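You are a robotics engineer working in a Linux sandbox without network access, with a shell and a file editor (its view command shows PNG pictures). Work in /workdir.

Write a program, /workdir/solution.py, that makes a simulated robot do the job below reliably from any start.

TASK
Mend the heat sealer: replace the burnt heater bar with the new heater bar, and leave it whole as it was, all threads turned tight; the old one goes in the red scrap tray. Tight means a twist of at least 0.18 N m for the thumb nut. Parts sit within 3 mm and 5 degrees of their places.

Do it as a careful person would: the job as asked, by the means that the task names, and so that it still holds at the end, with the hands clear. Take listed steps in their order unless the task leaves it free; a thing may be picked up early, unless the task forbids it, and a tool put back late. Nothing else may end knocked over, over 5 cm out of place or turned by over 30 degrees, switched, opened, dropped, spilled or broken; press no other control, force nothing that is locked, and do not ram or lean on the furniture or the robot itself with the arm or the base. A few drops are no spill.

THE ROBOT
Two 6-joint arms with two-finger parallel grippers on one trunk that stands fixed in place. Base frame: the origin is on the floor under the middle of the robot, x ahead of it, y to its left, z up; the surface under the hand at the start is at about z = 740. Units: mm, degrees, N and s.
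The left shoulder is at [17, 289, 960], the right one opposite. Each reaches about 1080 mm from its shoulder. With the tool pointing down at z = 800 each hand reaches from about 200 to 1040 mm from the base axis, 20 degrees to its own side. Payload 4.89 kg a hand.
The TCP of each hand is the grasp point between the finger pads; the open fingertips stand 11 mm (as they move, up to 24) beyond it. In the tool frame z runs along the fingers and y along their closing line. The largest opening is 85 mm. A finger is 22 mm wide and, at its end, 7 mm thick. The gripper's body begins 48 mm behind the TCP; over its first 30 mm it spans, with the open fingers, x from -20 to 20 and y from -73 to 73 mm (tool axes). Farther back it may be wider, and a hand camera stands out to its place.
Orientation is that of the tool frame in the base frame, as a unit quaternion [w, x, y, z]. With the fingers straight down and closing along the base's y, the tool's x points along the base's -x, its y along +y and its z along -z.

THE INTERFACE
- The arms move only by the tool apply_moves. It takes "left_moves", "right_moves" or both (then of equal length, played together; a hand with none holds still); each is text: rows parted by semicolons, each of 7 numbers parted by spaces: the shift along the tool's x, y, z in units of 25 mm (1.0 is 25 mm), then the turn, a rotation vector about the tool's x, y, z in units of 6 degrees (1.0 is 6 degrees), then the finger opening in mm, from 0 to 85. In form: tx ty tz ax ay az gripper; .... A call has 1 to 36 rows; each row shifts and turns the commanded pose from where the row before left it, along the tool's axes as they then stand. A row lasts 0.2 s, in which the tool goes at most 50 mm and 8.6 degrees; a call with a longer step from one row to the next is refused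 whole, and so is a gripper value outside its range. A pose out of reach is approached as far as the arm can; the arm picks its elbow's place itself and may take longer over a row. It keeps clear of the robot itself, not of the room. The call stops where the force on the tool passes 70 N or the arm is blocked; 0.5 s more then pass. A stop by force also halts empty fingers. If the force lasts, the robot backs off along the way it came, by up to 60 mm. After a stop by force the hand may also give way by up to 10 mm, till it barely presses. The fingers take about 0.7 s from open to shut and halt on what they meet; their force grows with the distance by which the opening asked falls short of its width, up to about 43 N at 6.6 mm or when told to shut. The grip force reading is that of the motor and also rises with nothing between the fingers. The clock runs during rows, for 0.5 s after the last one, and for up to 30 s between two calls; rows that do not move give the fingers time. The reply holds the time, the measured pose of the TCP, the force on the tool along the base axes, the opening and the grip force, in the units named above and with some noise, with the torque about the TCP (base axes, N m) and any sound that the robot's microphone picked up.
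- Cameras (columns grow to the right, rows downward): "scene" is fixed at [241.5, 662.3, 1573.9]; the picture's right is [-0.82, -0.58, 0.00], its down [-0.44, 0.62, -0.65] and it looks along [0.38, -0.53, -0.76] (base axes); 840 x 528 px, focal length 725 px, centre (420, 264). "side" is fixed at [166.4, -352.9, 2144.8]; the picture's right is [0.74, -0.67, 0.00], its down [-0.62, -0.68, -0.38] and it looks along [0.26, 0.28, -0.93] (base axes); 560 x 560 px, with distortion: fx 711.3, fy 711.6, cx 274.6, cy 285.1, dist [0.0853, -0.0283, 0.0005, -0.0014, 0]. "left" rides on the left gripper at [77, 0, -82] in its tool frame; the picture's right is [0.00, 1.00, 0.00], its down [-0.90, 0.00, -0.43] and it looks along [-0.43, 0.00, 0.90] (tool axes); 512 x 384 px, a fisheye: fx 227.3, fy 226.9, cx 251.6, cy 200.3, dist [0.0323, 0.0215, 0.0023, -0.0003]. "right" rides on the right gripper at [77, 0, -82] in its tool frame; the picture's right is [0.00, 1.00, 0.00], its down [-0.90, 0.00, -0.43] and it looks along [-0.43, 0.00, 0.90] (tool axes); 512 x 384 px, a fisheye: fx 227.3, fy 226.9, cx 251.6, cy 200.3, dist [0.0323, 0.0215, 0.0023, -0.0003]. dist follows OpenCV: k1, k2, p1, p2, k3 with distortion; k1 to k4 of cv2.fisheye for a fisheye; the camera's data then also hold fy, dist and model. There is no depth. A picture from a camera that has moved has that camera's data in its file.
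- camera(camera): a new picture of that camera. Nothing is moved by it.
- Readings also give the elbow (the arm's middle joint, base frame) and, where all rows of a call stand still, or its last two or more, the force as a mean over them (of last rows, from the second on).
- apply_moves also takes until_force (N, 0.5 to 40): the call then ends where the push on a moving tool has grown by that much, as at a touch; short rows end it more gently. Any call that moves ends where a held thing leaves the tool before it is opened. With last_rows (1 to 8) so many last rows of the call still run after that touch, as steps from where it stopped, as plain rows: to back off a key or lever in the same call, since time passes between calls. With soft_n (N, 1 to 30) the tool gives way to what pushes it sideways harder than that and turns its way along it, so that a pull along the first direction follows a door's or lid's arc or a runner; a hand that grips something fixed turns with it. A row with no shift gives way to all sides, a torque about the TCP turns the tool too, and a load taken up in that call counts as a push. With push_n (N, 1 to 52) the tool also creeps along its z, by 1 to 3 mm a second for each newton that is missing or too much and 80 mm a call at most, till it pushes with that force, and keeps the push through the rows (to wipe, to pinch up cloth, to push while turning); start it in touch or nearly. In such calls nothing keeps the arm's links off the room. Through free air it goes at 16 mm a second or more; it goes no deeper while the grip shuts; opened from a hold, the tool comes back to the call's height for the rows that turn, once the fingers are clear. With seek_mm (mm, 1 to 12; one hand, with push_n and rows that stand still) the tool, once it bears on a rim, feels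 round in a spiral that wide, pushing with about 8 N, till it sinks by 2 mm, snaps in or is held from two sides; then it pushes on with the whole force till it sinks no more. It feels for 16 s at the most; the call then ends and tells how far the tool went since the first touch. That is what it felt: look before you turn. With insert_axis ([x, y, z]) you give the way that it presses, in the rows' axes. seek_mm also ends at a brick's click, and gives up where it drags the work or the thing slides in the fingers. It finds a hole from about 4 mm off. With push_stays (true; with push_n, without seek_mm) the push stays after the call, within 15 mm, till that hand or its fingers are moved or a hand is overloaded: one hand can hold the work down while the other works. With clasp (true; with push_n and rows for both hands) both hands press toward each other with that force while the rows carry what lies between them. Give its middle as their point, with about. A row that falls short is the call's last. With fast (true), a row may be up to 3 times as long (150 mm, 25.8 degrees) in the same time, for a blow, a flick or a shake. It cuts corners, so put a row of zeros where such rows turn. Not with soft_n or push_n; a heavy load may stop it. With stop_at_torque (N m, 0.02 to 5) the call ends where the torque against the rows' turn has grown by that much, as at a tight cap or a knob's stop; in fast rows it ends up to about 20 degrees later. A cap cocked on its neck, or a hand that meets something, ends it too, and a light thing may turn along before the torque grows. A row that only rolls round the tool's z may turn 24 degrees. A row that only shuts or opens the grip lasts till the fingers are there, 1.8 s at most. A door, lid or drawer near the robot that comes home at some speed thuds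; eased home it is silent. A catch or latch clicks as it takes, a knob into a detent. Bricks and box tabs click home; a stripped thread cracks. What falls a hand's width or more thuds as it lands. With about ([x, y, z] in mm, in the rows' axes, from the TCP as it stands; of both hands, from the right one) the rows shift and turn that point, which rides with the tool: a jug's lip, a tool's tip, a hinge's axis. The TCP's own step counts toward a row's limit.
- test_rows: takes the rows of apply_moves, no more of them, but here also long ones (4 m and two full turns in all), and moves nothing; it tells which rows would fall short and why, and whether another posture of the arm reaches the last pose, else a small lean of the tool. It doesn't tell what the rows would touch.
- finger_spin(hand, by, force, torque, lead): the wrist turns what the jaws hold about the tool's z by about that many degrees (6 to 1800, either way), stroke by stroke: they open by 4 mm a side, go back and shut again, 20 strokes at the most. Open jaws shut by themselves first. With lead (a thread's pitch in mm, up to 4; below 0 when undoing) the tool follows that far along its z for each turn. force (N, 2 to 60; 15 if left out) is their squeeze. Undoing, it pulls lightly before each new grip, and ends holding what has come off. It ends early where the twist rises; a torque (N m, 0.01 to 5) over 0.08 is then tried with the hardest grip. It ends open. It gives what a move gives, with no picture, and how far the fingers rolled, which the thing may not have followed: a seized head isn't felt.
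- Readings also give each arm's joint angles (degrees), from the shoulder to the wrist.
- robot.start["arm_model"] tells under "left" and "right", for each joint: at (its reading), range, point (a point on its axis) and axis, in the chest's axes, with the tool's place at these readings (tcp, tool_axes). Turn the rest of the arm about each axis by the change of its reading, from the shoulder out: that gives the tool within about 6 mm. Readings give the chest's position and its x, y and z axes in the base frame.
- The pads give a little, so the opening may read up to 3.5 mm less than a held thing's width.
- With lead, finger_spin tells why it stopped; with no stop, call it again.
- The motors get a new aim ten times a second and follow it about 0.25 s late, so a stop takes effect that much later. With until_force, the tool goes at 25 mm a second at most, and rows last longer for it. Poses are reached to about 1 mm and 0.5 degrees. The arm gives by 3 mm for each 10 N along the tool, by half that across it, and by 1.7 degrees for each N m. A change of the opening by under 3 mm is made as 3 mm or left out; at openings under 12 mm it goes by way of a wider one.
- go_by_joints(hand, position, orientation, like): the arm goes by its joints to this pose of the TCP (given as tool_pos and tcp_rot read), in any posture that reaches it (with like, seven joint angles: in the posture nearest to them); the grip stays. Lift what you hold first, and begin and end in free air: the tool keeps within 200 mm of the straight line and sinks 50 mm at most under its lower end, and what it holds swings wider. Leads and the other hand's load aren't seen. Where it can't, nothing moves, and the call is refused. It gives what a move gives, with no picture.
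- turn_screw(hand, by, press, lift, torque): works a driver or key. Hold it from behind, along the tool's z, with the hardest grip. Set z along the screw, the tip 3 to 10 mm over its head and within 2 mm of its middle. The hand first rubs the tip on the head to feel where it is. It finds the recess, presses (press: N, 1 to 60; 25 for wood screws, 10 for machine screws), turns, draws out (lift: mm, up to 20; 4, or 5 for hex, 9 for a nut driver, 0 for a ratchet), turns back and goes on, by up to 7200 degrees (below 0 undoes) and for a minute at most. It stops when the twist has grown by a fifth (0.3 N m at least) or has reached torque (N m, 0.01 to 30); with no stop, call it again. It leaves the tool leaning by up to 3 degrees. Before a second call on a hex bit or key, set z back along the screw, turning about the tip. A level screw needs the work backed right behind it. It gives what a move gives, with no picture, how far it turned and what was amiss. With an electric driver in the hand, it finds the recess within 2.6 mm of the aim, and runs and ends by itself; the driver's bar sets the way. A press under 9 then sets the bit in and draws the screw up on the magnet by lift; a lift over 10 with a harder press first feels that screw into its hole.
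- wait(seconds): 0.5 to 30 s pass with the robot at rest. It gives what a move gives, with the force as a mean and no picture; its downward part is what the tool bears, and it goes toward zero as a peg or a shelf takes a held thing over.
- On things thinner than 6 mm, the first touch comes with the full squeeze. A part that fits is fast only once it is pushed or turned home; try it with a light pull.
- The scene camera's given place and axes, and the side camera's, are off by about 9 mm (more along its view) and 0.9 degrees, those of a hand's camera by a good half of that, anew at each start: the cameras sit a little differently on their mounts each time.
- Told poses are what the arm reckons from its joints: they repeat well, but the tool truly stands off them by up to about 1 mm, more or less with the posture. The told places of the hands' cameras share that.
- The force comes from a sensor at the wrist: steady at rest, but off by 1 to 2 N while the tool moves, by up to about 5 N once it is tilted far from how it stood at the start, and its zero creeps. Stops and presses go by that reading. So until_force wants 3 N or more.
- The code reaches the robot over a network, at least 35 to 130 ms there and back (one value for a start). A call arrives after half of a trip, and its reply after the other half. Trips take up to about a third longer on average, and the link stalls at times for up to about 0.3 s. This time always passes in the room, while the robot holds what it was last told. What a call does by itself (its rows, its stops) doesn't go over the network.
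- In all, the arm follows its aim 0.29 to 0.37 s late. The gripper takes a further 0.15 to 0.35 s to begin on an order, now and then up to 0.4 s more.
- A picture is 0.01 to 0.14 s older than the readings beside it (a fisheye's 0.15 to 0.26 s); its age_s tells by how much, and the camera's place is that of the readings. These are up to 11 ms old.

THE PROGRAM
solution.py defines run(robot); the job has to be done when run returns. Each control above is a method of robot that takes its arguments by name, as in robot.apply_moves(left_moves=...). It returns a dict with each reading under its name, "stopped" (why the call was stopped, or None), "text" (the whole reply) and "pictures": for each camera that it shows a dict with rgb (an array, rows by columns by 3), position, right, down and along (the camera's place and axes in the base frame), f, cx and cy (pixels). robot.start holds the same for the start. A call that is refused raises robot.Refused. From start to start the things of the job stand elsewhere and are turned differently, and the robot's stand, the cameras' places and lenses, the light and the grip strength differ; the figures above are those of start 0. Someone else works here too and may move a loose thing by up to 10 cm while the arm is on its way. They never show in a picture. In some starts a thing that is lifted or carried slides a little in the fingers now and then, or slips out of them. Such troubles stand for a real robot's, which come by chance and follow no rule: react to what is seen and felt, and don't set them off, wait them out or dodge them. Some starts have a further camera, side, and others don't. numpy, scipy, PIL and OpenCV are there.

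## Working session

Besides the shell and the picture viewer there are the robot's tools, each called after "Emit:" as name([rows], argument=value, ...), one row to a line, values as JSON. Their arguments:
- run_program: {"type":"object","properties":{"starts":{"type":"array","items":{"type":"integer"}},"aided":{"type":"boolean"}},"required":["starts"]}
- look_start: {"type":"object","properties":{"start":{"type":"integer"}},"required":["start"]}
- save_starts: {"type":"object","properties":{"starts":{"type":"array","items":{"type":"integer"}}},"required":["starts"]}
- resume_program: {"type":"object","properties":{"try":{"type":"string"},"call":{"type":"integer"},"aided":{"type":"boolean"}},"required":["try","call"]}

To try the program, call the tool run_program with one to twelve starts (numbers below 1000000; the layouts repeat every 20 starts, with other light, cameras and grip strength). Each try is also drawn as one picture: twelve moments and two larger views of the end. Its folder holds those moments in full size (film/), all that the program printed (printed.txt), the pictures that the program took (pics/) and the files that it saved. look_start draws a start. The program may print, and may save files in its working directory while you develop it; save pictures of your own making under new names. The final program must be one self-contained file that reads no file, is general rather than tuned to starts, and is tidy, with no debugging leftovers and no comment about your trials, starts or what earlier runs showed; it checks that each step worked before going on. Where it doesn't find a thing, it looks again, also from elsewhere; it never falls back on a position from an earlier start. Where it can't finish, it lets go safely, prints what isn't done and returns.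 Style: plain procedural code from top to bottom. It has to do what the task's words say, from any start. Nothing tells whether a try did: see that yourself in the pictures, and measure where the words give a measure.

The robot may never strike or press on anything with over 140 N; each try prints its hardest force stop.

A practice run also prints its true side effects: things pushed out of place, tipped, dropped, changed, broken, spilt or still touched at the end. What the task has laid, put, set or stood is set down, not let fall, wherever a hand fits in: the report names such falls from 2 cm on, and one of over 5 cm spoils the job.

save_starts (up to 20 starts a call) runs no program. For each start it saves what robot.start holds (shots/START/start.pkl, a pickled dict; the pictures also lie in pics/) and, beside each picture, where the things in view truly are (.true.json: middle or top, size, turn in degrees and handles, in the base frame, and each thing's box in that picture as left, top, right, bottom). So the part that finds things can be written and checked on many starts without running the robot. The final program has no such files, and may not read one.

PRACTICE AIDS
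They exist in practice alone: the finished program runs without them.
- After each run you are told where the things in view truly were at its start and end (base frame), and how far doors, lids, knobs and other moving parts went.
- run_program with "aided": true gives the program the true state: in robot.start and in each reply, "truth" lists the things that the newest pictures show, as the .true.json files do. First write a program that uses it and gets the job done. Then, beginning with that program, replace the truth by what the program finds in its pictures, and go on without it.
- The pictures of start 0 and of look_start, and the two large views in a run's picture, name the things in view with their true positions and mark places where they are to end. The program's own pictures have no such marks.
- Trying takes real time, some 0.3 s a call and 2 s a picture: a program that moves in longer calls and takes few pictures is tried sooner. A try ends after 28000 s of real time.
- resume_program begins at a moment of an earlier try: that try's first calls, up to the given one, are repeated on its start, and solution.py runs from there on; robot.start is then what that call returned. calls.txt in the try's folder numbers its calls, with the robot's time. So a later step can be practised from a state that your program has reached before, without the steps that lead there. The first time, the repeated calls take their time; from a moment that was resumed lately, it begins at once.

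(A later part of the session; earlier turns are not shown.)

```bash
cd /workdir; ls; wc -l src/* src_v1/*; cat src/00_head.py src/05_arms.py
```

```text
build.sh
dev.py
dl.py
exp_drop.py
final.py
last.sh
lib0.py
main0.py
mont.py
moved.py
moved0.py
pics
runs
shots
slides.py
solution.py
src
src_v1
start0
t1.py
t10.py
t11.py
t12.py
t13.py
t2.py
t3.py
t4.py
t5.py
t6.py
t7.py
t8.py
t9.py
tmp
vis.py
vl.py
   68 src/00_head.py
  138 src/05_arms.py
  354 src/10_vision.py
  203 src/20_find.py
   96 src/30_handle.py
  229 src/40_steps.py
   61 src_v1/00_head.py
  132 src_v1/05_arms.py
  327 src_v1/10_vision.py
  203 src_v1/20_find.py
   96 src_v1/30_handle.py
  229 src_v1/40_steps.py
 2136 total
"""Mend the heat sealer.

Two thumb nuts hold a cover and the heater bar on two studs. The nuts come off and wait on the sealer's
deck, the cover waits on the table, the burnt bar goes into the scrap tray, and the new bar, the cover and
the nuts go back on. All places come from the cameras and from touch. A part that slips is looked for,
set upright and taken again. Units are mm, degrees, N and N m.
"""
import cv2
import numpy as np
from scipy.ndimage import gaussian_filter1d
from scipy.optimize import least_squares
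from scipy.spatial.transform import Rotation

UP = np.array([0.0, 0.0, 1.0])

# The robot.
OTHER = {'left': 'right', 'right': 'left'}
SIDE = {'left': 1, 'right': -1}
REST_PLACE = np.array([330.0, 560.0, 1060.0])
FINGERTIP = 23.8            # how far the shut fingertips stand beyond the TCP
FINGER_HALF = 11.0
HOLD = 26.5                 # how far the TCP stands over the underside of a held part
SIDEWAYS_GIVE = 0.15        # mm for each newton

# The sealer, in its own frame: the origin is on its deck midway between the studs, x points to the hinge.
USUAL_TABLE = 740.0
DECK = 56.0                 # over the table
SEALER_NEAR, SEALER_FAR, SEALER_HALF, SEALER_ROUND = -130.0, 185.0, 42.0, 6.0
STUD_X, STUD_TIP, THREAD, PITCH = 85.0, 24.0, 4.8, 0.8
LANE = 29.0                 # how far beside its stud a nut waits
CARRY = 72.0                # height of the TCP at which a held part clears the studs and nuts
SEALER_BOXES = [((-130, -42, -56), (185, 42, 0)), ((140, -30, 0), (190, 30, 70)),
                ((165, -25, 70), (260, 25, 170)), ((215, -25, 170), (330, 25, 300))]

# The parts.
NUTS = {'near nut': -STUD_X, 'far nut': STUD_X}
WIDTH = {'near nut': 25.6, 'far nut': 25.6, 'cover': 22.2, 'burnt bar': 16.0, 'new bar': 16.0}
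HEIGHT = {'near nut': 17.0, 'far nut': 17.0, 'cover': 14.0, 'burnt bar': 12.0, 'new bar': 12.0}
LENGTH = 194.0
HEATER_SIZE, TAPE_SIZE, BAR_HOLE, COVER_HOLE = (151.0, 3.9), (136.4, 19.0), 3.3, 3.6
NUT_BODY = [(12.8, 0.0, -10.7), (6.0, -10.7, -17.0)]        # radius, top and bottom of its head and its boss
NUT_RESTS = (0, 42, 90, 180)                                # the tilts at which it can lie
TRAY_FLOOR, TRAY_RIM = 4.0, 30.0

# Turning the nuts.
STROKE = 200.0
SEATED_TWIST, TIGHT_TWIST = 0.12, 0.27

# Pictures.
PATTERN_REACH = 180
EDGE_STRENGTH = 2.5
GOOD_FIT = 0.55
LESS_BLUE, LESS_BROWN, ANY_CHANGE = (1, 0, -1), (-0.4, 0, 1), (0, 0, 0)
DARKER, LIGHTER = (-0.4, -0.2, -0.4), (0.4, 0.2, 0.4)

ATTEMPTS = 6

state = {}      # the robot, its last reply, and what is known of the sealer, the tray and the table
arms = {}       # for each hand: the pose and opening last asked for, and what it holds
mounts = {}     # for each hand: how its camera sits off the stated place
places = {}     # for each part: the middle of its top where it was last known to be
status = {}     # for each part: 'fitted', 'loose', 'fallen' or 'scrapped'


class Setback(Exception):
    """A step did not work."""


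# ---------------------------------------------------------------- moving the arms

def reading(hand, name):
    return np.array(state['reply'][f'{hand}_{name}'], float)


def tool_pose(hand):
    """The measured place and axes of the tool."""
    w, x, y, z = reading(hand, 'tcp_rot')
    return reading(hand, 'tool_pos'), Rotation.from_quat([x, y, z, w]).as_matrix()


def pointing_down(yaw):
    """Tool axes with the fingers straight down; at yaw 0 they close along the base's y."""
    return turn_z(yaw) @ np.diag([-1.0, 1.0, -1.0])


def leaning(yaw, angle):
    """Tool axes that lean from straight down about the closing line, so that the camera's side rises."""
    return pointing_down(yaw) @ Rotation.from_euler('y', angle, degrees=True).as_matrix()


def yaw_of(axes):
    return np.degrees(np.arctan2(-axes[0, 1], axes[1, 1]))


def rows_to(hand, place=None, axes=None, step=30.0):
    """Rows that take the hand straight to a pose, by at most step millimetres a row."""
    arm = arms[hand]
    place = arm['place'] if place is None else np.array(place, float)
    axes = arm['axes'] if axes is None else axes
    shift, turn = place - arm['place'], Rotation.from_matrix(arm['axes'].T @ axes).as_rotvec()
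    count = int(max(1, np.ceil(np.linalg.norm(shift) / step), np.ceil(np.degrees(np.linalg.norm(turn)) / 8)))
    rows = []
    for i in range(count):
        now = arm['axes'] @ Rotation.from_rotvec(turn * i / count).as_matrix()
        rows.append([*(shift @ now / count / 25), *(np.degrees(turn) / count / 6), arm['opening']])
    if np.linalg.norm(shift) > 60:
        arm['readings'] = 0
    arm['place'], arm['axes'] = place, axes
    return rows


def rise_rows(hand, height, step=30.0):
    return rows_to(hand, arms[hand]['place'] + height * UP, step=step)


def roll_rows(hand, angle, step=23.0):
    """Rows that turn the downward tool about its own axis, anticlockwise as seen from above."""
    arm = arms[hand]
    count = int(np.ceil(abs(angle) / step))
    arm['axes'] = arm['axes'] @ turn_z(-angle)
    return [[0, 0, 0, 0, 0, -angle / count / 6, arm['opening']] for _ in range(count)]


def still_rows(hand, count=2):
    return [[0, 0, 0, 0, 0, 0, arms[hand]['opening']]] * count


def grip_rows(hand, opening):
    arms[hand]['opening'] = opening
    return still_rows(hand, 1)


def play(hand, rows, touching=False, **options):
    """Run rows and tell whether they were stopped. Losing the held part or hitting something is a setback.

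    Rows are steps from the arm's own aim, which can't be read. So the record of that aim is drawn toward
    the measured pose whenever the hand stands free.
    """
    arm = arms[hand]
    for first in range(0, len(rows), 36):
        text = '; '.join(' '.join(f'{value:.5f}' for value in row) for row in rows[first:first + 36])
        state['reply'] = state['robot'].apply_moves(**{f'{hand}_moves': text}, **options)
        stopped = state['reply']['stopped']
        if stopped:
            break
    place, axes = tool_pose(hand)
    if stopped or 'push_n' in options:
        arm.update(place=place, axes=axes, readings=0)
    elif not touching:
        arm['readings'] += 1
        weight = max(0.3, 1 / arm['readings'])
        arm['place'] = arm['place'] + weight * (place - arm['place'])
        arm['axes'] = arm['axes'] @ Rotation.from_rotvec(
            weight * Rotation.from_matrix(arm['axes'].T @ axes).as_rotvec()).as_matrix()
    if arm['holds'] and reading(hand, 'grip_width') < 8:
        lost, arm['holds'] = arm['holds'], None
        places[lost], status[lost] = np.r_[place[:2], ground_under(place) + HEIGHT[lost]], 'fallen'
        raise Setback(f'the {lost} slipped out of the fingers')
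    if stopped and not options:
        raise Setback(f'the {hand} hand was stopped: {stopped}')
    return bool(stopped)


def go(hand, place=None, axes=None, step=30.0):
    """Go straight to a pose through free air and come to rest."""
    play(hand, rows_to(hand, place, axes, step) + still_rows(hand))


def settle(hand, place, axes):
    """Go to a pose nearby as exactly as the arm can."""
    for height in (2, 1, 0):
        go(hand, place + height * UP, axes)


def lower(hand, height, force=5.0, step=2.0):
    """Sink to a height of the TCP, and tell whether a touch ended it first."""
    arm = arms[hand]
    return play(hand, rise_rows(hand, height - arm['place'][2], step), touching=True, until_force=force)


def grip(hand, opening):
    play(hand, grip_rows(hand, opening) + still_rows(hand, 1), touching=True)


def travel(hand, place, yaw):
    """Go to a place at a height that clears the sealer, keeping away from its hinge and raised arm."""
    sealer, arm = state['sealer'], arms[hand]
    start, goal = to_own(sealer, arm['place']), to_own(sealer, place)
    height = max(start[2], goal[2], CARRY)
    step = 24.0 if arm['holds'] else 35.0
    rows = rise_rows(hand, height - start[2], step)
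    if max(start[0], goal[0]) > 50 and abs(start[1] - goal[1]) > 30:
        rows += rows_to(hand, to_base(sealer, [min(start[0], 40), start[1], height]), step=step)
        rows += rows_to(hand, to_base(sealer, [min(goal[0], 40), goal[1], height]), pointing_down(yaw), step)
    rows += rows_to(hand, to_base(sealer, [goal[0], goal[1], height]), pointing_down(yaw), step)
    play(hand, rows + still_rows(hand, 1) + rows_to(hand, place, step=step) + still_rows(hand))


def rest(hand):
    """Take the hand up, back and out to its own side."""
    goal, place = REST_PLACE * [1, SIDE[hand], 1], arms[hand]['place']
    height = max(place[2], goal[2] - 100)
    rows = rows_to(hand, [place[0], place[1], height]) + rows_to(hand, [goal[0] + 60, place[1], height])
    play(hand, rows + rows_to(hand, goal, pointing_down(0), 40.0) + still_rows(hand))
```

```bash
cd /workdir; cat src/10_vision.py
```

```text
# ---------------------------------------------------------------- cameras

def make_view(picture, hand=None):
    """A picture together with what is needed to project into it."""
    axes = np.column_stack([picture['right'], picture['down'], picture['along']])
    view = {'colours': picture['rgb'].astype(np.float32) + 4, 'hand': hand,
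            'place': np.array(picture['position'], float), 'axes': Rotation.from_matrix(axes).as_matrix(),
            'focal': np.array([picture['f'], picture.get('fy', picture['f'])]),
            'centre': np.array([picture['cx'], picture['cy']]) - 0.5,
            'dist': np.array(picture.get('dist', np.zeros(5)), float),
            'fisheye': picture.get('model') == 'fisheye'}
    if hand:
        view['tool_place'], view['tool_axes'] = tool_pose(hand)
        view['opening'] = reading(hand, 'grip_width')
    return view


def look(hand):
    """A new view from the hand's camera."""
    return make_view(state['robot'].camera(camera=hand)['pictures'][hand], hand)


def camera_pose(view):
    """Place and axes of the view's camera, corrected for how it sits on its mount."""
    mount = mounts.get(view['hand'], np.zeros(6))
    turn = Rotation.from_rotvec(np.radians(mount[3:])).as_matrix()
    return view['place'] + view['axes'] @ mount[:3], view['axes'] @ turn


def project(view, points):
    """Pixels (column, row) of points given in the base frame."""
    place, axes = camera_pose(view)
    rays = (points - place) @ axes
    k = view['dist']
    if view['fisheye']:
        off_axis = np.maximum(np.linalg.norm(rays[..., :2], axis=-1), 1e-9)
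        angle = np.minimum(np.arctan2(off_axis, rays[..., 2]), 1.6)
        scale = angle * np.polyval([k[3], k[2], k[1], k[0], 1], angle ** 2) / off_axis
    else:
        depth = np.maximum(rays[..., 2], 1.0)
        spread = np.minimum((rays[..., :2] ** 2).sum(-1) / depth ** 2, 1.0)
        scale = np.polyval([k[1], k[0], 1], spread) / depth
    return rays[..., :2] * scale[..., None] * view['focal'] + view['centre']


def in_sight(view, points):
    """Which points lie inside the picture and are not hidden by the camera's own gripper."""
    pixels = project(view, points)
    rows, columns = view['colours'].shape[:2]
    seen = (pixels > 3).all(-1) & (pixels < [columns - 4, rows - 4]).all(-1)
    if view['hand']:
        seen &= np.linalg.norm(pixels - [columns / 2, rows / 2], axis=-1) < 0.49 * columns
        eye = (camera_pose(view)[0] - view['tool_place']) @ view['tool_axes']
        rays = (points - view['tool_place']) @ view['tool_axes'] - eye
        run = np.minimum(rays[..., 0], -1e-3)
        front, back = (13 - eye[0]) / run, np.minimum((-12 - eye[0]) / run, 1)
        depth = eye[2] + front * rays[..., 2]
        inner, outer = [np.abs(eye[1] + part * rays[..., 1]) - view['opening'] / 2 for part in (back, front)]
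        tip = np.interp(view['opening'], [30, 60, 85], [28, 23, 16])
        finger = (depth < tip) & (inner > -1.5) & (outer < np.interp(tip - depth, [0, 25, 45], [20, 35, 90]))
        seen &= ~((front < 1) & (finger | (depth < -50)))
    return seen


def sample(view, pixels):
    """Colours at a grid of pixels."""
    return cv2.remap(view['colours'], pixels.astype(np.float32), None, cv2.INTER_LINEAR, borderMode=cv2.BORDER_REPLICATE)


def turn_z(yaw):
    return Rotation.from_euler('z', yaw, degrees=True).as_matrix()


def axes_of(pose):
    """The axes of a thing; its pose is x, y, z of the middle of its top, its yaw and its pitch."""
    return Rotation.from_euler('ZY', pose[3:5], degrees=True).as_matrix()


def to_base(pose, points):
    """Points of a thing's own frame in the base frame."""
    return np.asarray(points, float) @ axes_of(pose).T + pose[:3]


def to_own(pose, points):
    """Points of the base frame in a thing's own frame."""
    return (np.asarray(points, float) - pose[:3]) @ axes_of(pose)


# ---------------------------------------------------------------- coarse search

def search(view, centre, radius, height, feature, score, yaws, step=2.0):
    """The best few matches of a pattern of boxes in the picture, seen as a map at the given height.

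    feature turns colours into one number; score gets a function that gives the mean of that
    number in a box (x0, x1, y0, y1) of the thing's own frame. Returns scores and poses, the best first.
    """
    margin = int(PATTERN_REACH / step)
    half = int(radius / step) + margin
    size = 2 * half + 1
    ticks = (np.arange(size) - half) * step
    grid = np.stack(np.broadcast_arrays(ticks[None] + centre[0], ticks[:, None] + centre[1], height), -1)
    seen = in_sight(view, grid).astype(np.float32)
    layers = np.dstack([feature(sample(view, project(view, grid))) * seen, seen]).astype(np.float32)
    inner = ticks[margin:size - margin]
    beyond = np.hypot(inner[None], inner[:, None]) > radius
    matches = []
    for yaw in yaws:
        sums = cv2.integral(cv2.warpAffine(layers, cv2.getRotationMatrix2D((half, half), float(yaw), 1), (size, size)),
                            sdepth=cv2.CV_32F)

        def box(x0, x1, y0, y1):
            x0, x1, y0, y1 = [int(np.floor(v / step + 1)) + margin for v in (x0, x1, y0, y1)]
            n = len(inner)
            total = (sums[y1:y1 + n, x1:x1 + n] - sums[y0:y0 + n, x1:x1 + n]
                     - sums[y1:y1 + n, x0:x0 + n] + sums[y0:y0 + n, x0:x0 + n])
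            enough = total[..., 1] > 0.6 * (x1 - x0) * (y1 - y0)
            return np.where(enough, total[..., 0] / np.maximum(total[..., 1], 1e-3), np.nan)

        scores = np.nan_to_num(score(box), nan=-np.inf)
        scores[beyond] = -np.inf
        for _ in range(4):
            row, column = np.unravel_index(np.argmax(scores), scores.shape)
            if scores[row, column] > 0:
                x, y, _ = turn_z(yaw) @ [inner[column], inner[row], 0]
                matches.append((float(scores[row, column]), np.array([centre[0] + x, centre[1] + y, height, yaw, 0])))
            scores[np.hypot(inner[None] - inner[column], inner[:, None] - inner[row]) < 24] = -np.inf
    best = []
    for match in sorted(matches, key=lambda each: -each[0]):
        if len(best) < 5 and all(np.linalg.norm(match[1][:2] - pose[:2]) > 24 for _, pose in best):
            best.append(match)
    return best


def blueness(rgb):
    return np.clip((np.log(rgb[..., 2] / rgb[..., 0]) + 0.05) / 0.25, 0, 1)


def redness(rgb):
    return np.clip((np.log(rgb[..., 0] / rgb[..., 1]) - 0.45) / 0.3, 0, 1)


def paleness(rgb):
    return np.log(rgb.min(-1)) - 0.5 * np.log(rgb[..., 0] / rgb[..., 2]).clip(0, None)


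def brownness(rgb):
    return np.log(rgb[..., 0] / rgb[..., 2]).clip(-0.1, 0.8)


def darkness(rgb):
    return -np.log(rgb.max(-1))


def sealer_score(box):
    """A blue block whose near end and two sides border on something else."""
    inside = [box(-126, -104, -36, 36), box(-100, 0, -38, -18), box(-100, 0, 18, 38),
              box(0, 100, -38, -18), box(0, 100, 18, 38)]
    outside = [box(-158, -134, -36, 36), box(-120, 60, -70, -46), box(-120, 60, 46, 70)]
    return np.mean(inside, 0) - np.mean(outside, 0)


def tray_score(box):
    """A red rectangle of the tray's size."""
    inside = [box(-120, -40, -50, 50), box(-40, 40, -50, 50), box(40, 120, -50, 50)]
    outside = [box(-145, -127, -50, 50), box(127, 145, -50, 50), box(-110, 110, -75, -57), box(-110, 110, 57, 75)]
    return np.mean(inside, 0) - np.nan_to_num(outside, nan=0.3).mean(0)


def strip_score(width):
    """Score of a strip of a bar's length that stands out from both its flanks all along, and stops at its ends."""
    def score(box):
        cuts = np.linspace(-LENGTH / 2 + 2, LENGTH / 2 - 2, 6)
        inner, near, far = width / 2 - 1, width / 2 + 5, width / 2 + 13
        steps = [box(a, b, -inner, inner) - np.fmax(box(a, b, near, far), box(a, b, -far, -near))
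                 for a, b in zip(cuts, cuts[1:])]
        ends = [box(s * (LENGTH / 2 - 6) - 5, s * (LENGTH / 2 - 6) + 5, -inner, inner)
                - box(s * (LENGTH / 2 + 8) - 5, s * (LENGTH / 2 + 8) + 5, -inner, inner) for s in (-1, 1)]
        weakest = np.min(steps, 0)
        return weakest + 0.5 * np.minimum(np.nan_to_num(ends).mean(0), 2 * weakest)
    return score


def cover_score(box):
    """Two steel ends on a browner ground, with brown tape between them."""
    ends = [box(x - 9, x + 9, -9, 9) for x in (-84, 84)]
    flanks = [np.fmin(box(x - 9, x + 9, 20, 28), box(x - 9, x + 9, -28, -20)) for x in (-84, 84)]
    tape = np.minimum(box(-68, 0, -7, 7), box(0, 68, -7, 7))
    ground = np.fmax(box(-68, 68, 20, 28), box(-68, 68, -28, -20))
    return np.min([flanks[0] - ends[0], flanks[1] - ends[1], tape - np.maximum(*ends)], 0) + 0.5 * (tape - ground)


def nut_score(box):
    """A dark spot of the nut's size with lighter ground on at least three sides."""
    sides = np.sort([box(19, 27, -9, 9), box(-27, -19, -9, 9), box(-9, 9, 19, 27), box(-9, 9, -27, -19)], 0)
    return box(-9, 9, -9, 9) - (sides[2] + sides[3]) / 2


# ---------------------------------------------------------------- fine fits
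#
# A shape lists outline points in a thing's own frame, one to a row, with three numbers each for the place,
# the direction of the outline, the outward direction, and how the colour changes on the way outward.

def outline(points, along, outward, change):
    return np.hstack([np.broadcast_to(each, points.shape) for each in (points, along, outward, change)])


def line_shape(start, end, count, outward, change):
    """A straight piece of outline in the top of a thing."""
    outward = np.array([*outward, 0.0])
    return outline(np.linspace([*start, 0], [*end, 0], count), np.cross(outward, UP), outward, change)


def box_shape(length, width, change, counts=(40, 12)):
    """A rectangle in the top of a thing, without its corners."""
    x, y, gap = length / 2, width / 2, min(1.5, width / 4)
    return np.vstack([line_shape((2 - x, s * y), (x - 2, s * y), counts[0], (0, s), change) for s in (-1, 1)]
                     + [line_shape((s * x, gap - y), (s * x, y - gap), counts[1], (s, 0), change) for s in (-1, 1)])


def ring_shape(x, radius, count, change):
    """A circle in the top of a thing."""
    angles = (np.arange(count) + 0.5) * 2 * np.pi / count
    rays = np.column_stack([np.cos(angles), np.sin(angles), 0 * angles])
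    return outline([x, 0, 0] + radius * rays, np.cross(rays, UP), rays, change)


def sealer_shape(eye):
    """The skyline of the rounded top edges of the sealer's body, as seen from a point above it."""
    shape = np.vstack([line_shape((SEALER_NEAR + 12, s * SEALER_HALF), (125, s * SEALER_HALF), 50, (0, s), LESS_BLUE)
                       for s in (-1, 1)] + [line_shape((SEALER_NEAR, -30), (SEALER_NEAR, 30), 30, (-1, 0), LESS_BLUE)])
    outward = shape[:, 6:9]
    core = shape[:, :3] - SEALER_ROUND * (outward + UP)
    slope = np.arctan2(((core - eye) * outward).sum(1), eye[2] - core[:, 2])[:, None]
    shape[:, :3] = core + SEALER_ROUND * (np.cos(slope) * outward + np.sin(slope) * UP)
    return shape


def new_bar_shape(eye):
    """The white bar with its two holes and its grey heater strip."""
    return np.vstack([box_shape(LENGTH, WIDTH['new bar'], DARKER), box_shape(*HEATER_SIZE, LIGHTER, (30, 4))]
                     + [ring_shape(x, BAR_HOLE, 16, LIGHTER) for x in NUTS.values()])


def cover_shape(eye):
    """The brown tape of the cover, and its steel ends, which may look lighter or darker than the ground.

    From afar the thin steel rim blurs into the tape, so the tape looks narrower; its far half is left out.
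    """
    blur = max(np.linalg.norm(eye) - 100, 0) / 300
    tape = box_shape(TAPE_SIZE[0], TAPE_SIZE[1] - 2 * blur, LESS_BROWN)
    ends = box_shape(LENGTH, WIDTH['cover'], ANY_CHANGE, (60, 8))
    return np.vstack([tape[(tape[:, 0] * eye[0] > 0) | (tape[:, 6] != 0)], ends[np.abs(ends[:, 0]) > TAPE_SIZE[0] / 2 + 3]]
                     + [ring_shape(x, COVER_HOLE - blur, 12, ANY_CHANGE) for x in NUTS.values()])


def burnt_bar_shape(eye):
    """The dark bar."""
    return box_shape(LENGTH, WIDTH['burnt bar'], LIGHTER)


def cylinder_shape(eye, radius, top, bottom):
    """The skyline of a dark cylinder about the z axis: rims between a seen and an unseen face, and its flanks."""
    pieces = []
    for height, way in ((top, 1), (bottom, -1)):
        rim = ring_shape(0, radius, int(4 * radius), LIGHTER)
        rim[:, 2], rim[:, 8] = height, way
        pieces.append(rim[(rim[:, 6:8] @ eye[:2] > radius) != (way * (eye[2] - height) > 0)])
    if np.hypot(*eye[:2]) > 0.4 * abs(eye[2]):
        for way in (-1, 1):
            angle = np.arctan2(eye[1], eye[0]) + way * np.arccos(radius / np.hypot(*eye[:2]))
            ray = np.array([np.cos(angle), np.sin(angle), 0])
            pieces.append(outline(radius * ray + np.linspace(top, bottom, 7)[1:-1, None] * UP, UP, ray, LIGHTER))
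    return np.vstack(pieces)


def nut_shape(eye):
    """The skyline of a thumb nut's head and boss, without what lies over the other of the two."""
    pieces = []
    for body, (radius, top, bottom) in (NUT_BODY, NUT_BODY[::-1]):
        shape = cylinder_shape(eye, *body)
        sight = shape[:, None, :3] + np.linspace(-30, 30, 61)[:, None] * eye / np.linalg.norm(eye)
        within = (np.hypot(sight[..., 0], sight[..., 1]) < radius + 0.5) & (sight[..., 2] < top + 0.5) & (sight[..., 2] > bottom - 0.5)
        pieces.append(shape[~within.any(1)])
    return np.vstack(pieces)


def find_edges(view, pose, shape, reach):
    """The strongest edge near each outline point, looking up to reach pixels along its normal.

    Returns the pixels found, the normals, and which of the points gave an edge.
    """
    points = to_base(pose, shape[:, :3])
    pixels = project(view, points)
    along, outward = [project(view, to_base(pose, shape[:, :3] + 0.5 * shape[:, i:i + 3])) - pixels for i in (3, 6)]
    along /= np.maximum(np.linalg.norm(along, axis=1, keepdims=True), 1e-9)
    normals = along[:, ::-1] * [1, -1]
    normals *= np.sign((outward * normals).sum(1))[:, None]
    offsets = np.arange(-reach - 1, reach + 1.01, 0.25)
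    lines = pixels[:, None] + offsets[None, :, None] * normals[:, None]
    profile = np.mean([sample(view, lines + s * along[:, None]) for s in (-0.8, 0, 0.8)], 0)
    change = 4 * gaussian_filter1d(profile, 3.0, axis=1, order=1, mode='nearest')
    strength = np.where(shape[:, 9:].any(1)[:, None], (change * shape[:, None, 9:]).sum(-1), np.abs(change).mean(-1))
    peak = np.argmax(strength[:, 3:-3], 1) + 3
    before, top, after = [strength[np.arange(len(peak)), peak + i] for i in (-1, 0, 1)]
    shift = 0.25 * np.clip(0.5 * (after - before) / np.maximum(2 * top - before - after, 1e-6), -1, 1)
    good = (top > EDGE_STRENGTH) & (top >= before) & (top >= after) & in_sight(view, points)
    return pixels + (offsets[peak] + shift)[:, None] * normals, normals, good


def fit_pose(views, shape_from, guess, leeway, reaches):
    """Fit a thing's pose so that its shape lies on the edges in the views.

    leeway tells how far each number may be expected to lie from the guess. Six further numbers after the
    pose's five fit the camera's seat on its mount too. Returns the pose and the share of the outline that
    lies on an edge, for the worst of its lengthwise part, its crosswise part and each kind of colour change.
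    """
    guess, leeway = np.array(guess, float), np.array(leeway, float)

    def pose_of(steps):
        numbers = guess + steps * leeway
        if len(numbers) > 5:
            mounts[views[0]['hand']] = numbers[5:]
        return numbers[:5]

    def gaps(steps):
        pose = pose_of(steps)
        return np.concatenate([((project(view, to_base(pose, shape[:, :3])) - found) * normals).sum(1)
                               for view, shape, (found, normals, _) in zip(views, shapes, edges)])

    steps = np.zeros(len(guess))
    for reach in reaches:
        pose = pose_of(steps)
        shapes = [shape_from(to_own(pose, camera_pose(view)[0])) for view in views]
        edges = [find_edges(view, pose, shape, reach) for view, shape in zip(views, shapes)]
        good = np.concatenate([edge[2] for edge in edges])
        steps = least_squares(lambda trial: np.r_[gaps(trial)[good], 0.4 * trial], steps,
                              loss='cauchy', f_scale=max(0.2 * reach, 0.7), max_nfev=20).x
    pose, hits = pose_of(steps), good & (np.abs(gaps(steps)) < 1.0)
    seen = np.concatenate([in_sight(view, to_base(pose, shape[:, :3])) for view, shape in zip(views, shapes)])
    rows = np.vstack(shapes)
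    crosswise = np.abs(rows[:, 4]) > 0.7
    kinds = [crosswise, ~crosswise] + [(rows[:, 9:] == change).all(1) for change in np.unique(rows[:, 9:], axis=0)]
    return pose, min((hits & kind).sum() / max((seen & kind).sum(), 0.3 * kind.sum(), 1) for kind in kinds)


# For each part as it lies upright: its feature, its score and the turns to try in the search, and its shape.
ALL_TURNS = range(-90, 90, 3)
LOOKS = {'near nut': (darkness, nut_score, [0], nut_shape),
         'far nut': (darkness, nut_score, [0], nut_shape),
         'cover': (brownness, cover_score, ALL_TURNS, cover_shape),
         'burnt bar': (darkness, strip_score(WIDTH['burnt bar']), ALL_TURNS, burnt_bar_shape),
         'new bar': (paleness, strip_score(WIDTH['new bar']), ALL_TURNS, new_bar_shape)}
```

```bash
cd /workdir; cat src/20_find.py src/30_handle.py
```

```text
# ---------------------------------------------------------------- finding things

def table_height():
    return state['sealer'][2] - DECK


def spot_sealer(view, centre, radius, step=2.0):
    """The score and rough pose of the sealer in a view."""
    matches = search(view, centre, radius, table_height() + DECK, blueness, sealer_score, range(-40, 41, 4), step)
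    return matches[0] if matches else (0, None)


def fit_sealer(view, guess):
    return fit_pose([view], sealer_shape, guess, [5, 5, 0, 2, 0], (12, 5, 2))


def find_sealer(hand, guesses):
    """Look down on each guessed place in turn, till the sealer is seen well."""
    for guess in guesses:
        for _ in range(3):
            lookout = [min(guess[0], 620) - 10, guess[1], table_height() + 290]
            place = arms[hand]['place']
            play(hand, rows_to(hand, [min(place[0], lookout[0]), place[1], max(place[2], lookout[2] - 80)])
                 + rows_to(hand, lookout, pointing_down(0)) + still_rows(hand))
            view = look(hand)
            score, pose = spot_sealer(view, guess, 250)
            if score < 0.5:
                break
            fitted, share = fit_pose([view], sealer_shape, pose, [5, 5, 15, 2, 0], (12, 5, 2))
            if np.linalg.norm(pose[:2] - guess[:2]) < 45 and share > GOOD_FIT:
                state['sealer'][[0, 1, 3]] = fitted[[0, 1, 3]]
                return
            guess = pose
    raise Setback('the sealer was not found')


def first_guesses(pictures):
    """Places to look for the sealer: those that the first pictures suggest, then all along the table."""
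    found = [spot_sealer(make_view(picture, name if name in SIDE else None), (520, 0), 400, 4.0)
             for name, picture in pictures.items()]
    found = sorted([each for each in found if each[0] > 0.4], key=lambda each: -each[0])
    return [pose for _, pose in found] + [np.array([480.0, y]) for y in (0, -200, 200)]


def calibration_views(hand):
    """Views of the sealer from several sides, each with the camera over its middle line."""
    views = []
    for x, height, yaw in [(-70, 104, 0), (-40, 94, 80), (-40, 94, -80), (-77, CARRY, 0)]:
        yaw += state['sealer'][3]
        go(hand, to_base(state['sealer'], [x, 0, height]) + turn_z(yaw) @ [77, 0, 0], pointing_down(yaw))
        views.append(look(hand))
    return views


def fit_mount(hand, views):
    """Fit the camera's seat on its mount and the sealer's pose together, and tell whether they fit."""
    pose, share = fit_pose(views, sealer_shape, np.r_[state['sealer'], np.zeros(6)],
                           [8, 8, 0, 3, 0, 5, 5, 8, 0.7, 0.7, 0.7], (20, 10, 4, 2))
    if share < 0.8:
        del mounts[hand]
        raise Setback('the views of the sealer do not agree')
    state['sealer'] = pose


def feel_deck(hand):
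    """Take the height of the deck from a touch on the near thumb nut."""
    nut_top = HEIGHT['cover'] + HEIGHT['thumb nut']
    expected = to_base(state['sealer'], [-STUD_X, 0, nut_top + FINGERTIP])
    travel(hand, expected + 22 * UP, state['sealer'][3])
    grip(hand, 0)
    if not lower(hand, expected[2] - 22, force=4, step=1.0):
        raise Setback('the thumb nut was not felt')
    state['sealer'][2] += tool_pose(hand)[0][2] - expected[2]
    play(hand, rise_rows(hand, 20) + grip_rows(hand, 40))


def bring_in(hand, guesses, feel):
    """Bring the hand over the sealer, in place of the other one, and calibrate its camera on it."""
    rest(OTHER[hand])
    find_sealer(hand, guesses)
    if hand not in mounts:
        views = calibration_views(hand)
        fit_mount(hand, views)
        if feel:
            feel_deck(hand)
            fit_mount(hand, views)


def hover(hand):
    """Stand over the middle of the sealer and measure its pose anew. Returns the view."""
    for height in (CARRY, CARRY, CARRY + 100, CARRY):
        travel(hand, to_base(state['sealer'], [0, 0, height]), state['sealer'][3])
        view = look(hand)
        pose, share = fit_sealer(view, state['sealer'])
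        if share < GOOD_FIT:
            score, rough = spot_sealer(view, state['sealer'], 150)
            if score > 0.5:
                pose, share = fit_sealer(view, rough)
        if share > GOOD_FIT:
            moved = np.abs(pose - state['sealer']).max()
            state['sealer'] = pose
            if moved < 5 and height == CARRY:
                return view
    raise Setback('the sealer was not seen')


def spot_part(view, part, centre, radius, ground):
    """The pose of a part that lies upright at the given height in a view, or None."""
    feature, score, yaws, shape = LOOKS[part]
    for _, rough in search(view, centre, radius, ground + HEIGHT[part], feature, score, yaws, 2.0 if radius < 150 else 3.0):
        pose, share = fit_pose([view], shape, rough, [5, 5, 0, 0 if len(yaws) == 1 else 3, 0], (6, 3, 2))
        if share > GOOD_FIT:
            return pose
    return None


def lookouts(hand):
    """Places high over the table from which all the ground round the sealer is seen."""
    spots = [(20, 200), (20, 0), (20, -170), (130, 250), (-90, 300), (-110, 80), (-110, -130), (40, 400)]
    return [to_base(state['sealer'], [x, SIDE[hand] * y, 220]) for x, y in spots]


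def find_part(hand, part, expected=None):
    """The pose of a part on the table: look where it is expected, then from one lookout after another."""
    places = lookouts(hand)
    if expected is not None:
        own = to_own(state['sealer'], expected[:3])
        places.insert(0, to_base(state['sealer'], [min(own[0], 130 if abs(own[1]) > 150 else 40), own[1], 130]))
    grip(hand, 85)
    for place in places:
        travel(hand, place, state['sealer'][3])
        pose = spot_part(look(hand), part, place, 130 if len(places) > 8 and place is places[0] else 280, table_height())
        if pose is not None:
            return pose
    raise Setback(f'the {part} was not found')


def find_tray(hand):
    """The pose of the scrap tray's rim."""
    expected = to_own(state['sealer'], state['tray'][:3])
    for place in [to_base(state['sealer'], [min(expected[0], 40), expected[1], 170])] + lookouts(hand):
        travel(hand, place, state['sealer'][3])
        if spot_tray(look(hand), place, 250):
            return
    raise Setback('the scrap tray was not found')


def spot_tray(view, centre, radius):
    """Note the pose of the tray, and tell whether the view shows it."""
    matches = search(view, centre, radius, table_height() + TRAY_RIM / 2, redness, tray_score, range(-90, 90, 4), 3.0)
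    if not matches or matches[0][0] < 0.6:
        return False
    state['tray'] = matches[0][1]
    return True


def free_places(hand, part):
    """Places on bare table beside the sealer with room for the part and the fingers, the handiest first."""
    sealer, step = state['sealer'], 4.0
    grip(hand, 85)
    travel(hand, lookouts(hand)[0], sealer[3])
    view = look(hand)
    own = np.stack(np.broadcast_arrays(np.arange(-220, 260, step)[:, None],
                                       SIDE[hand] * np.arange(60, 520, step)[None], -DECK), -1)
    grid = to_base(sealer, own)
    seen = in_sight(view, grid)
    tones = cv2.GaussianBlur(np.log(sample(view, project(view, grid))), (0, 0), 0.8)
    hues = tones[..., :2] - tones[..., 1:]
    odd = np.abs(hues - np.median(hues[seen], 0)).max(-1) > 0.09
    edgy = cv2.morphologyEx(tones[..., 1], cv2.MORPH_GRADIENT, np.ones((3, 3))) > 0.35
    clutter = cv2.morphologyEx((odd | edgy).astype(np.uint8), cv2.MORPH_OPEN, np.ones((2, 2)))
    bare = np.pad(seen & (clutter == 0), 1).astype(np.uint8)
    room = step * cv2.distanceTransform(bare, cv2.DIST_L2, 5)[1:-1, 1:-1]
    if part != 'thumb nut':
        room = cv2.erode(room, np.ones((int((PART_LENGTH - 50) / step), 1)))
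    cost = np.linalg.norm(own[..., :2] - [0, SIDE[hand] * 130], axis=-1) + 15 * np.maximum(60 - room, 0)
    places = []
    while len(places) < 3:
        best = np.unravel_index(np.argmin(cost), cost.shape)
        if room[best] < 35:
            break
        places.append(grid[best])
        cost[np.linalg.norm(grid - grid[best], axis=-1) < 60] = np.inf
    if not places:
        raise Setback(f'there is no free place for the {part}')
    return places


def held_pose(view, part):
    """The pose of the part between the fingers."""
    yaw = yaw_of(view['tool_axes'])
    best, nominal = (None, 0), view['tool_place'] + (HEIGHT[part] - HOLD) * UP
    leeway = [3, 2, 1, 0, 1] if part == 'thumb nut' else [4, 2, 4, 1, 4]
    for slide, pitch in [(0, 0), (6, 0), (-6, 0), (0, 8), (0, -8), (13, 0), (-13, 0), (0, 16), (0, -16)]:
        guess = np.r_[nominal + turn_z(yaw) @ [slide, 0, 0], yaw, pitch]
        best = max(best, fit_pose([view], LOOKS[part][3], guess, leeway, (9, 4, 2, 2)), key=lambda fit: fit[1])
        if best[1] > 0.8:
            break
    if best[1] < GOOD_FIT:
        raise Setback(f'the {part} does not sit well in the fingers')
    return best[0]


# ---------------------------------------------------------------- picking up and setting down

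def clearance(place, yaw, opening):
    """The least distance from the gripper and its camera to the sealer, with the TCP at a place."""
    half = opening / 2
    sections = [(11, half + 8, 23), (13, half + 13, -5), (16, half + 24, -15), (18, half + 32, -24),
                (18, half + 34, -34), (20, max(63, half + 32), -60), (45, 45, -100), (50, 50, -200)]
    points = [(sx * x, sy * y, z) for x, y, z in sections for sx in (-1, 0, 1) for sy in (-1, 0, 1)]
    points += [(x, y, z) for x in (60, 100) for y in (-20, 20) for z in (-62, -100)]
    own = to_own(state['sealer'], place + np.array(points) @ pointing_down(yaw).T)
    return min(np.maximum(low - own, own - high).max(1).min() for low, high in np.array(SEALER_BOXES, float))


def plan_grip(part, pose):
    """The place and yaw for a grip on a part on the table, and whether it is at the part's middle."""
    ahead = state['sealer'][3]
    if part == 'thumb nut':
        options = [(0, ahead + turn) for turn in range(-90, 91, 15)]
    else:
        turn = (pose[3] - ahead + 90) % 180 - 90
        options = [(along, ahead + each) for along in (0, 20, -20, 40, -40, 60, -60, 85, -85)
                   for each in (turn, turn - 180 * np.sign(turn)) if abs(each) < 120]
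    grips = []
    for along, yaw in options:
        place = to_base(pose, [along, 0, HOLD - HEIGHT[part]])
        room = clearance(place, yaw, WIDTH[part] + 10)
        grips.append((min(room, 4) - 0.02 * abs(along) - 0.002 * abs(yaw - ahead), place, yaw, along == 0))
    return max(grips, key=lambda each: each[0])[1:]


def take_hold(hand, part):
    """Shut the fingers and check that the part is between them."""
    grip(hand, 0)
    if abs(reading(hand, 'grip_width') - WIDTH[part]) > 2.5:
        grip(hand, WIDTH[part] + 10)
        raise Setback(f'the fingers did not close on the {part}')
    arms[hand]['holds'] = part


def let_go(hand):
    """Open the fingers a little and draw them up from the part."""
    part, arms[hand]['holds'] = arms[hand]['holds'], None
    grip(hand, WIDTH[part] + 9)
    go(hand, arms[hand]['place'] + 35 * UP)


def reach_round(hand, part, place, yaw):
    """Sink the opened fingers round a part, with the TCP ending at a place."""
    play(hand, grip_rows(hand, WIDTH[part] + 10) + rows_to(hand, place + 28 * UP, pointing_down(yaw)) + still_rows(hand))
    go(hand, place + 24 * UP, pointing_down(yaw))
    if lower(hand, place[2], force=6, step=3.0):
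        go(hand, arms[hand]['place'] + 30 * UP)
        raise Setback(f'the fingers met something on their way to the {part}')


def pick_up(hand, part, expected):
    """Find a part on the table and take it by its middle."""
    pose = find_part(hand, part, expected)
    for _ in range(5):
        place, yaw, centred = plan_grip(part, pose)
        grip(hand, 45)
        travel(hand, place + 65 * UP, yaw)
        seen = spot_part(look(hand), part, pose, 120, table_height())
        if seen is None:
            pose = find_part(hand, part, pose)
            continue
        moved, pose = np.linalg.norm(seen[:2] - pose[:2]), seen
        place, turned, centred = plan_grip(part, pose)
        if moved > 8 or abs(turned - yaw) > 16:
            continue
        state['last seen'] = pose
        reach_round(hand, part, place, turned)
        take_hold(hand, part)
        if centred:
            return
        raise Setback(f'the {part} lies too near the sealer')
    raise Setback(f'the {part} was not reached')


def set_down(hand, place, yaw):
    """Lower the held part till it rests, and tell how much higher than the given place that is."""
    travel(hand, place + (HOLD + 30) * UP, yaw)
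    if not lower(hand, place[2] + HOLD + 7, force=6, step=4.0):
        lower(hand, place[2] + HOLD - 5, force=5, step=1.5)
    return tool_pose(hand)[0][2] - HOLD - place[2]


def lay_aside(hand, places):
    """Set the held part on the table at the first of the places that proves free. Returns that place."""
    for place in places:
        if set_down(hand, place, state['sealer'][3]) < 9:
            break
    let_go(hand)
    return place
```

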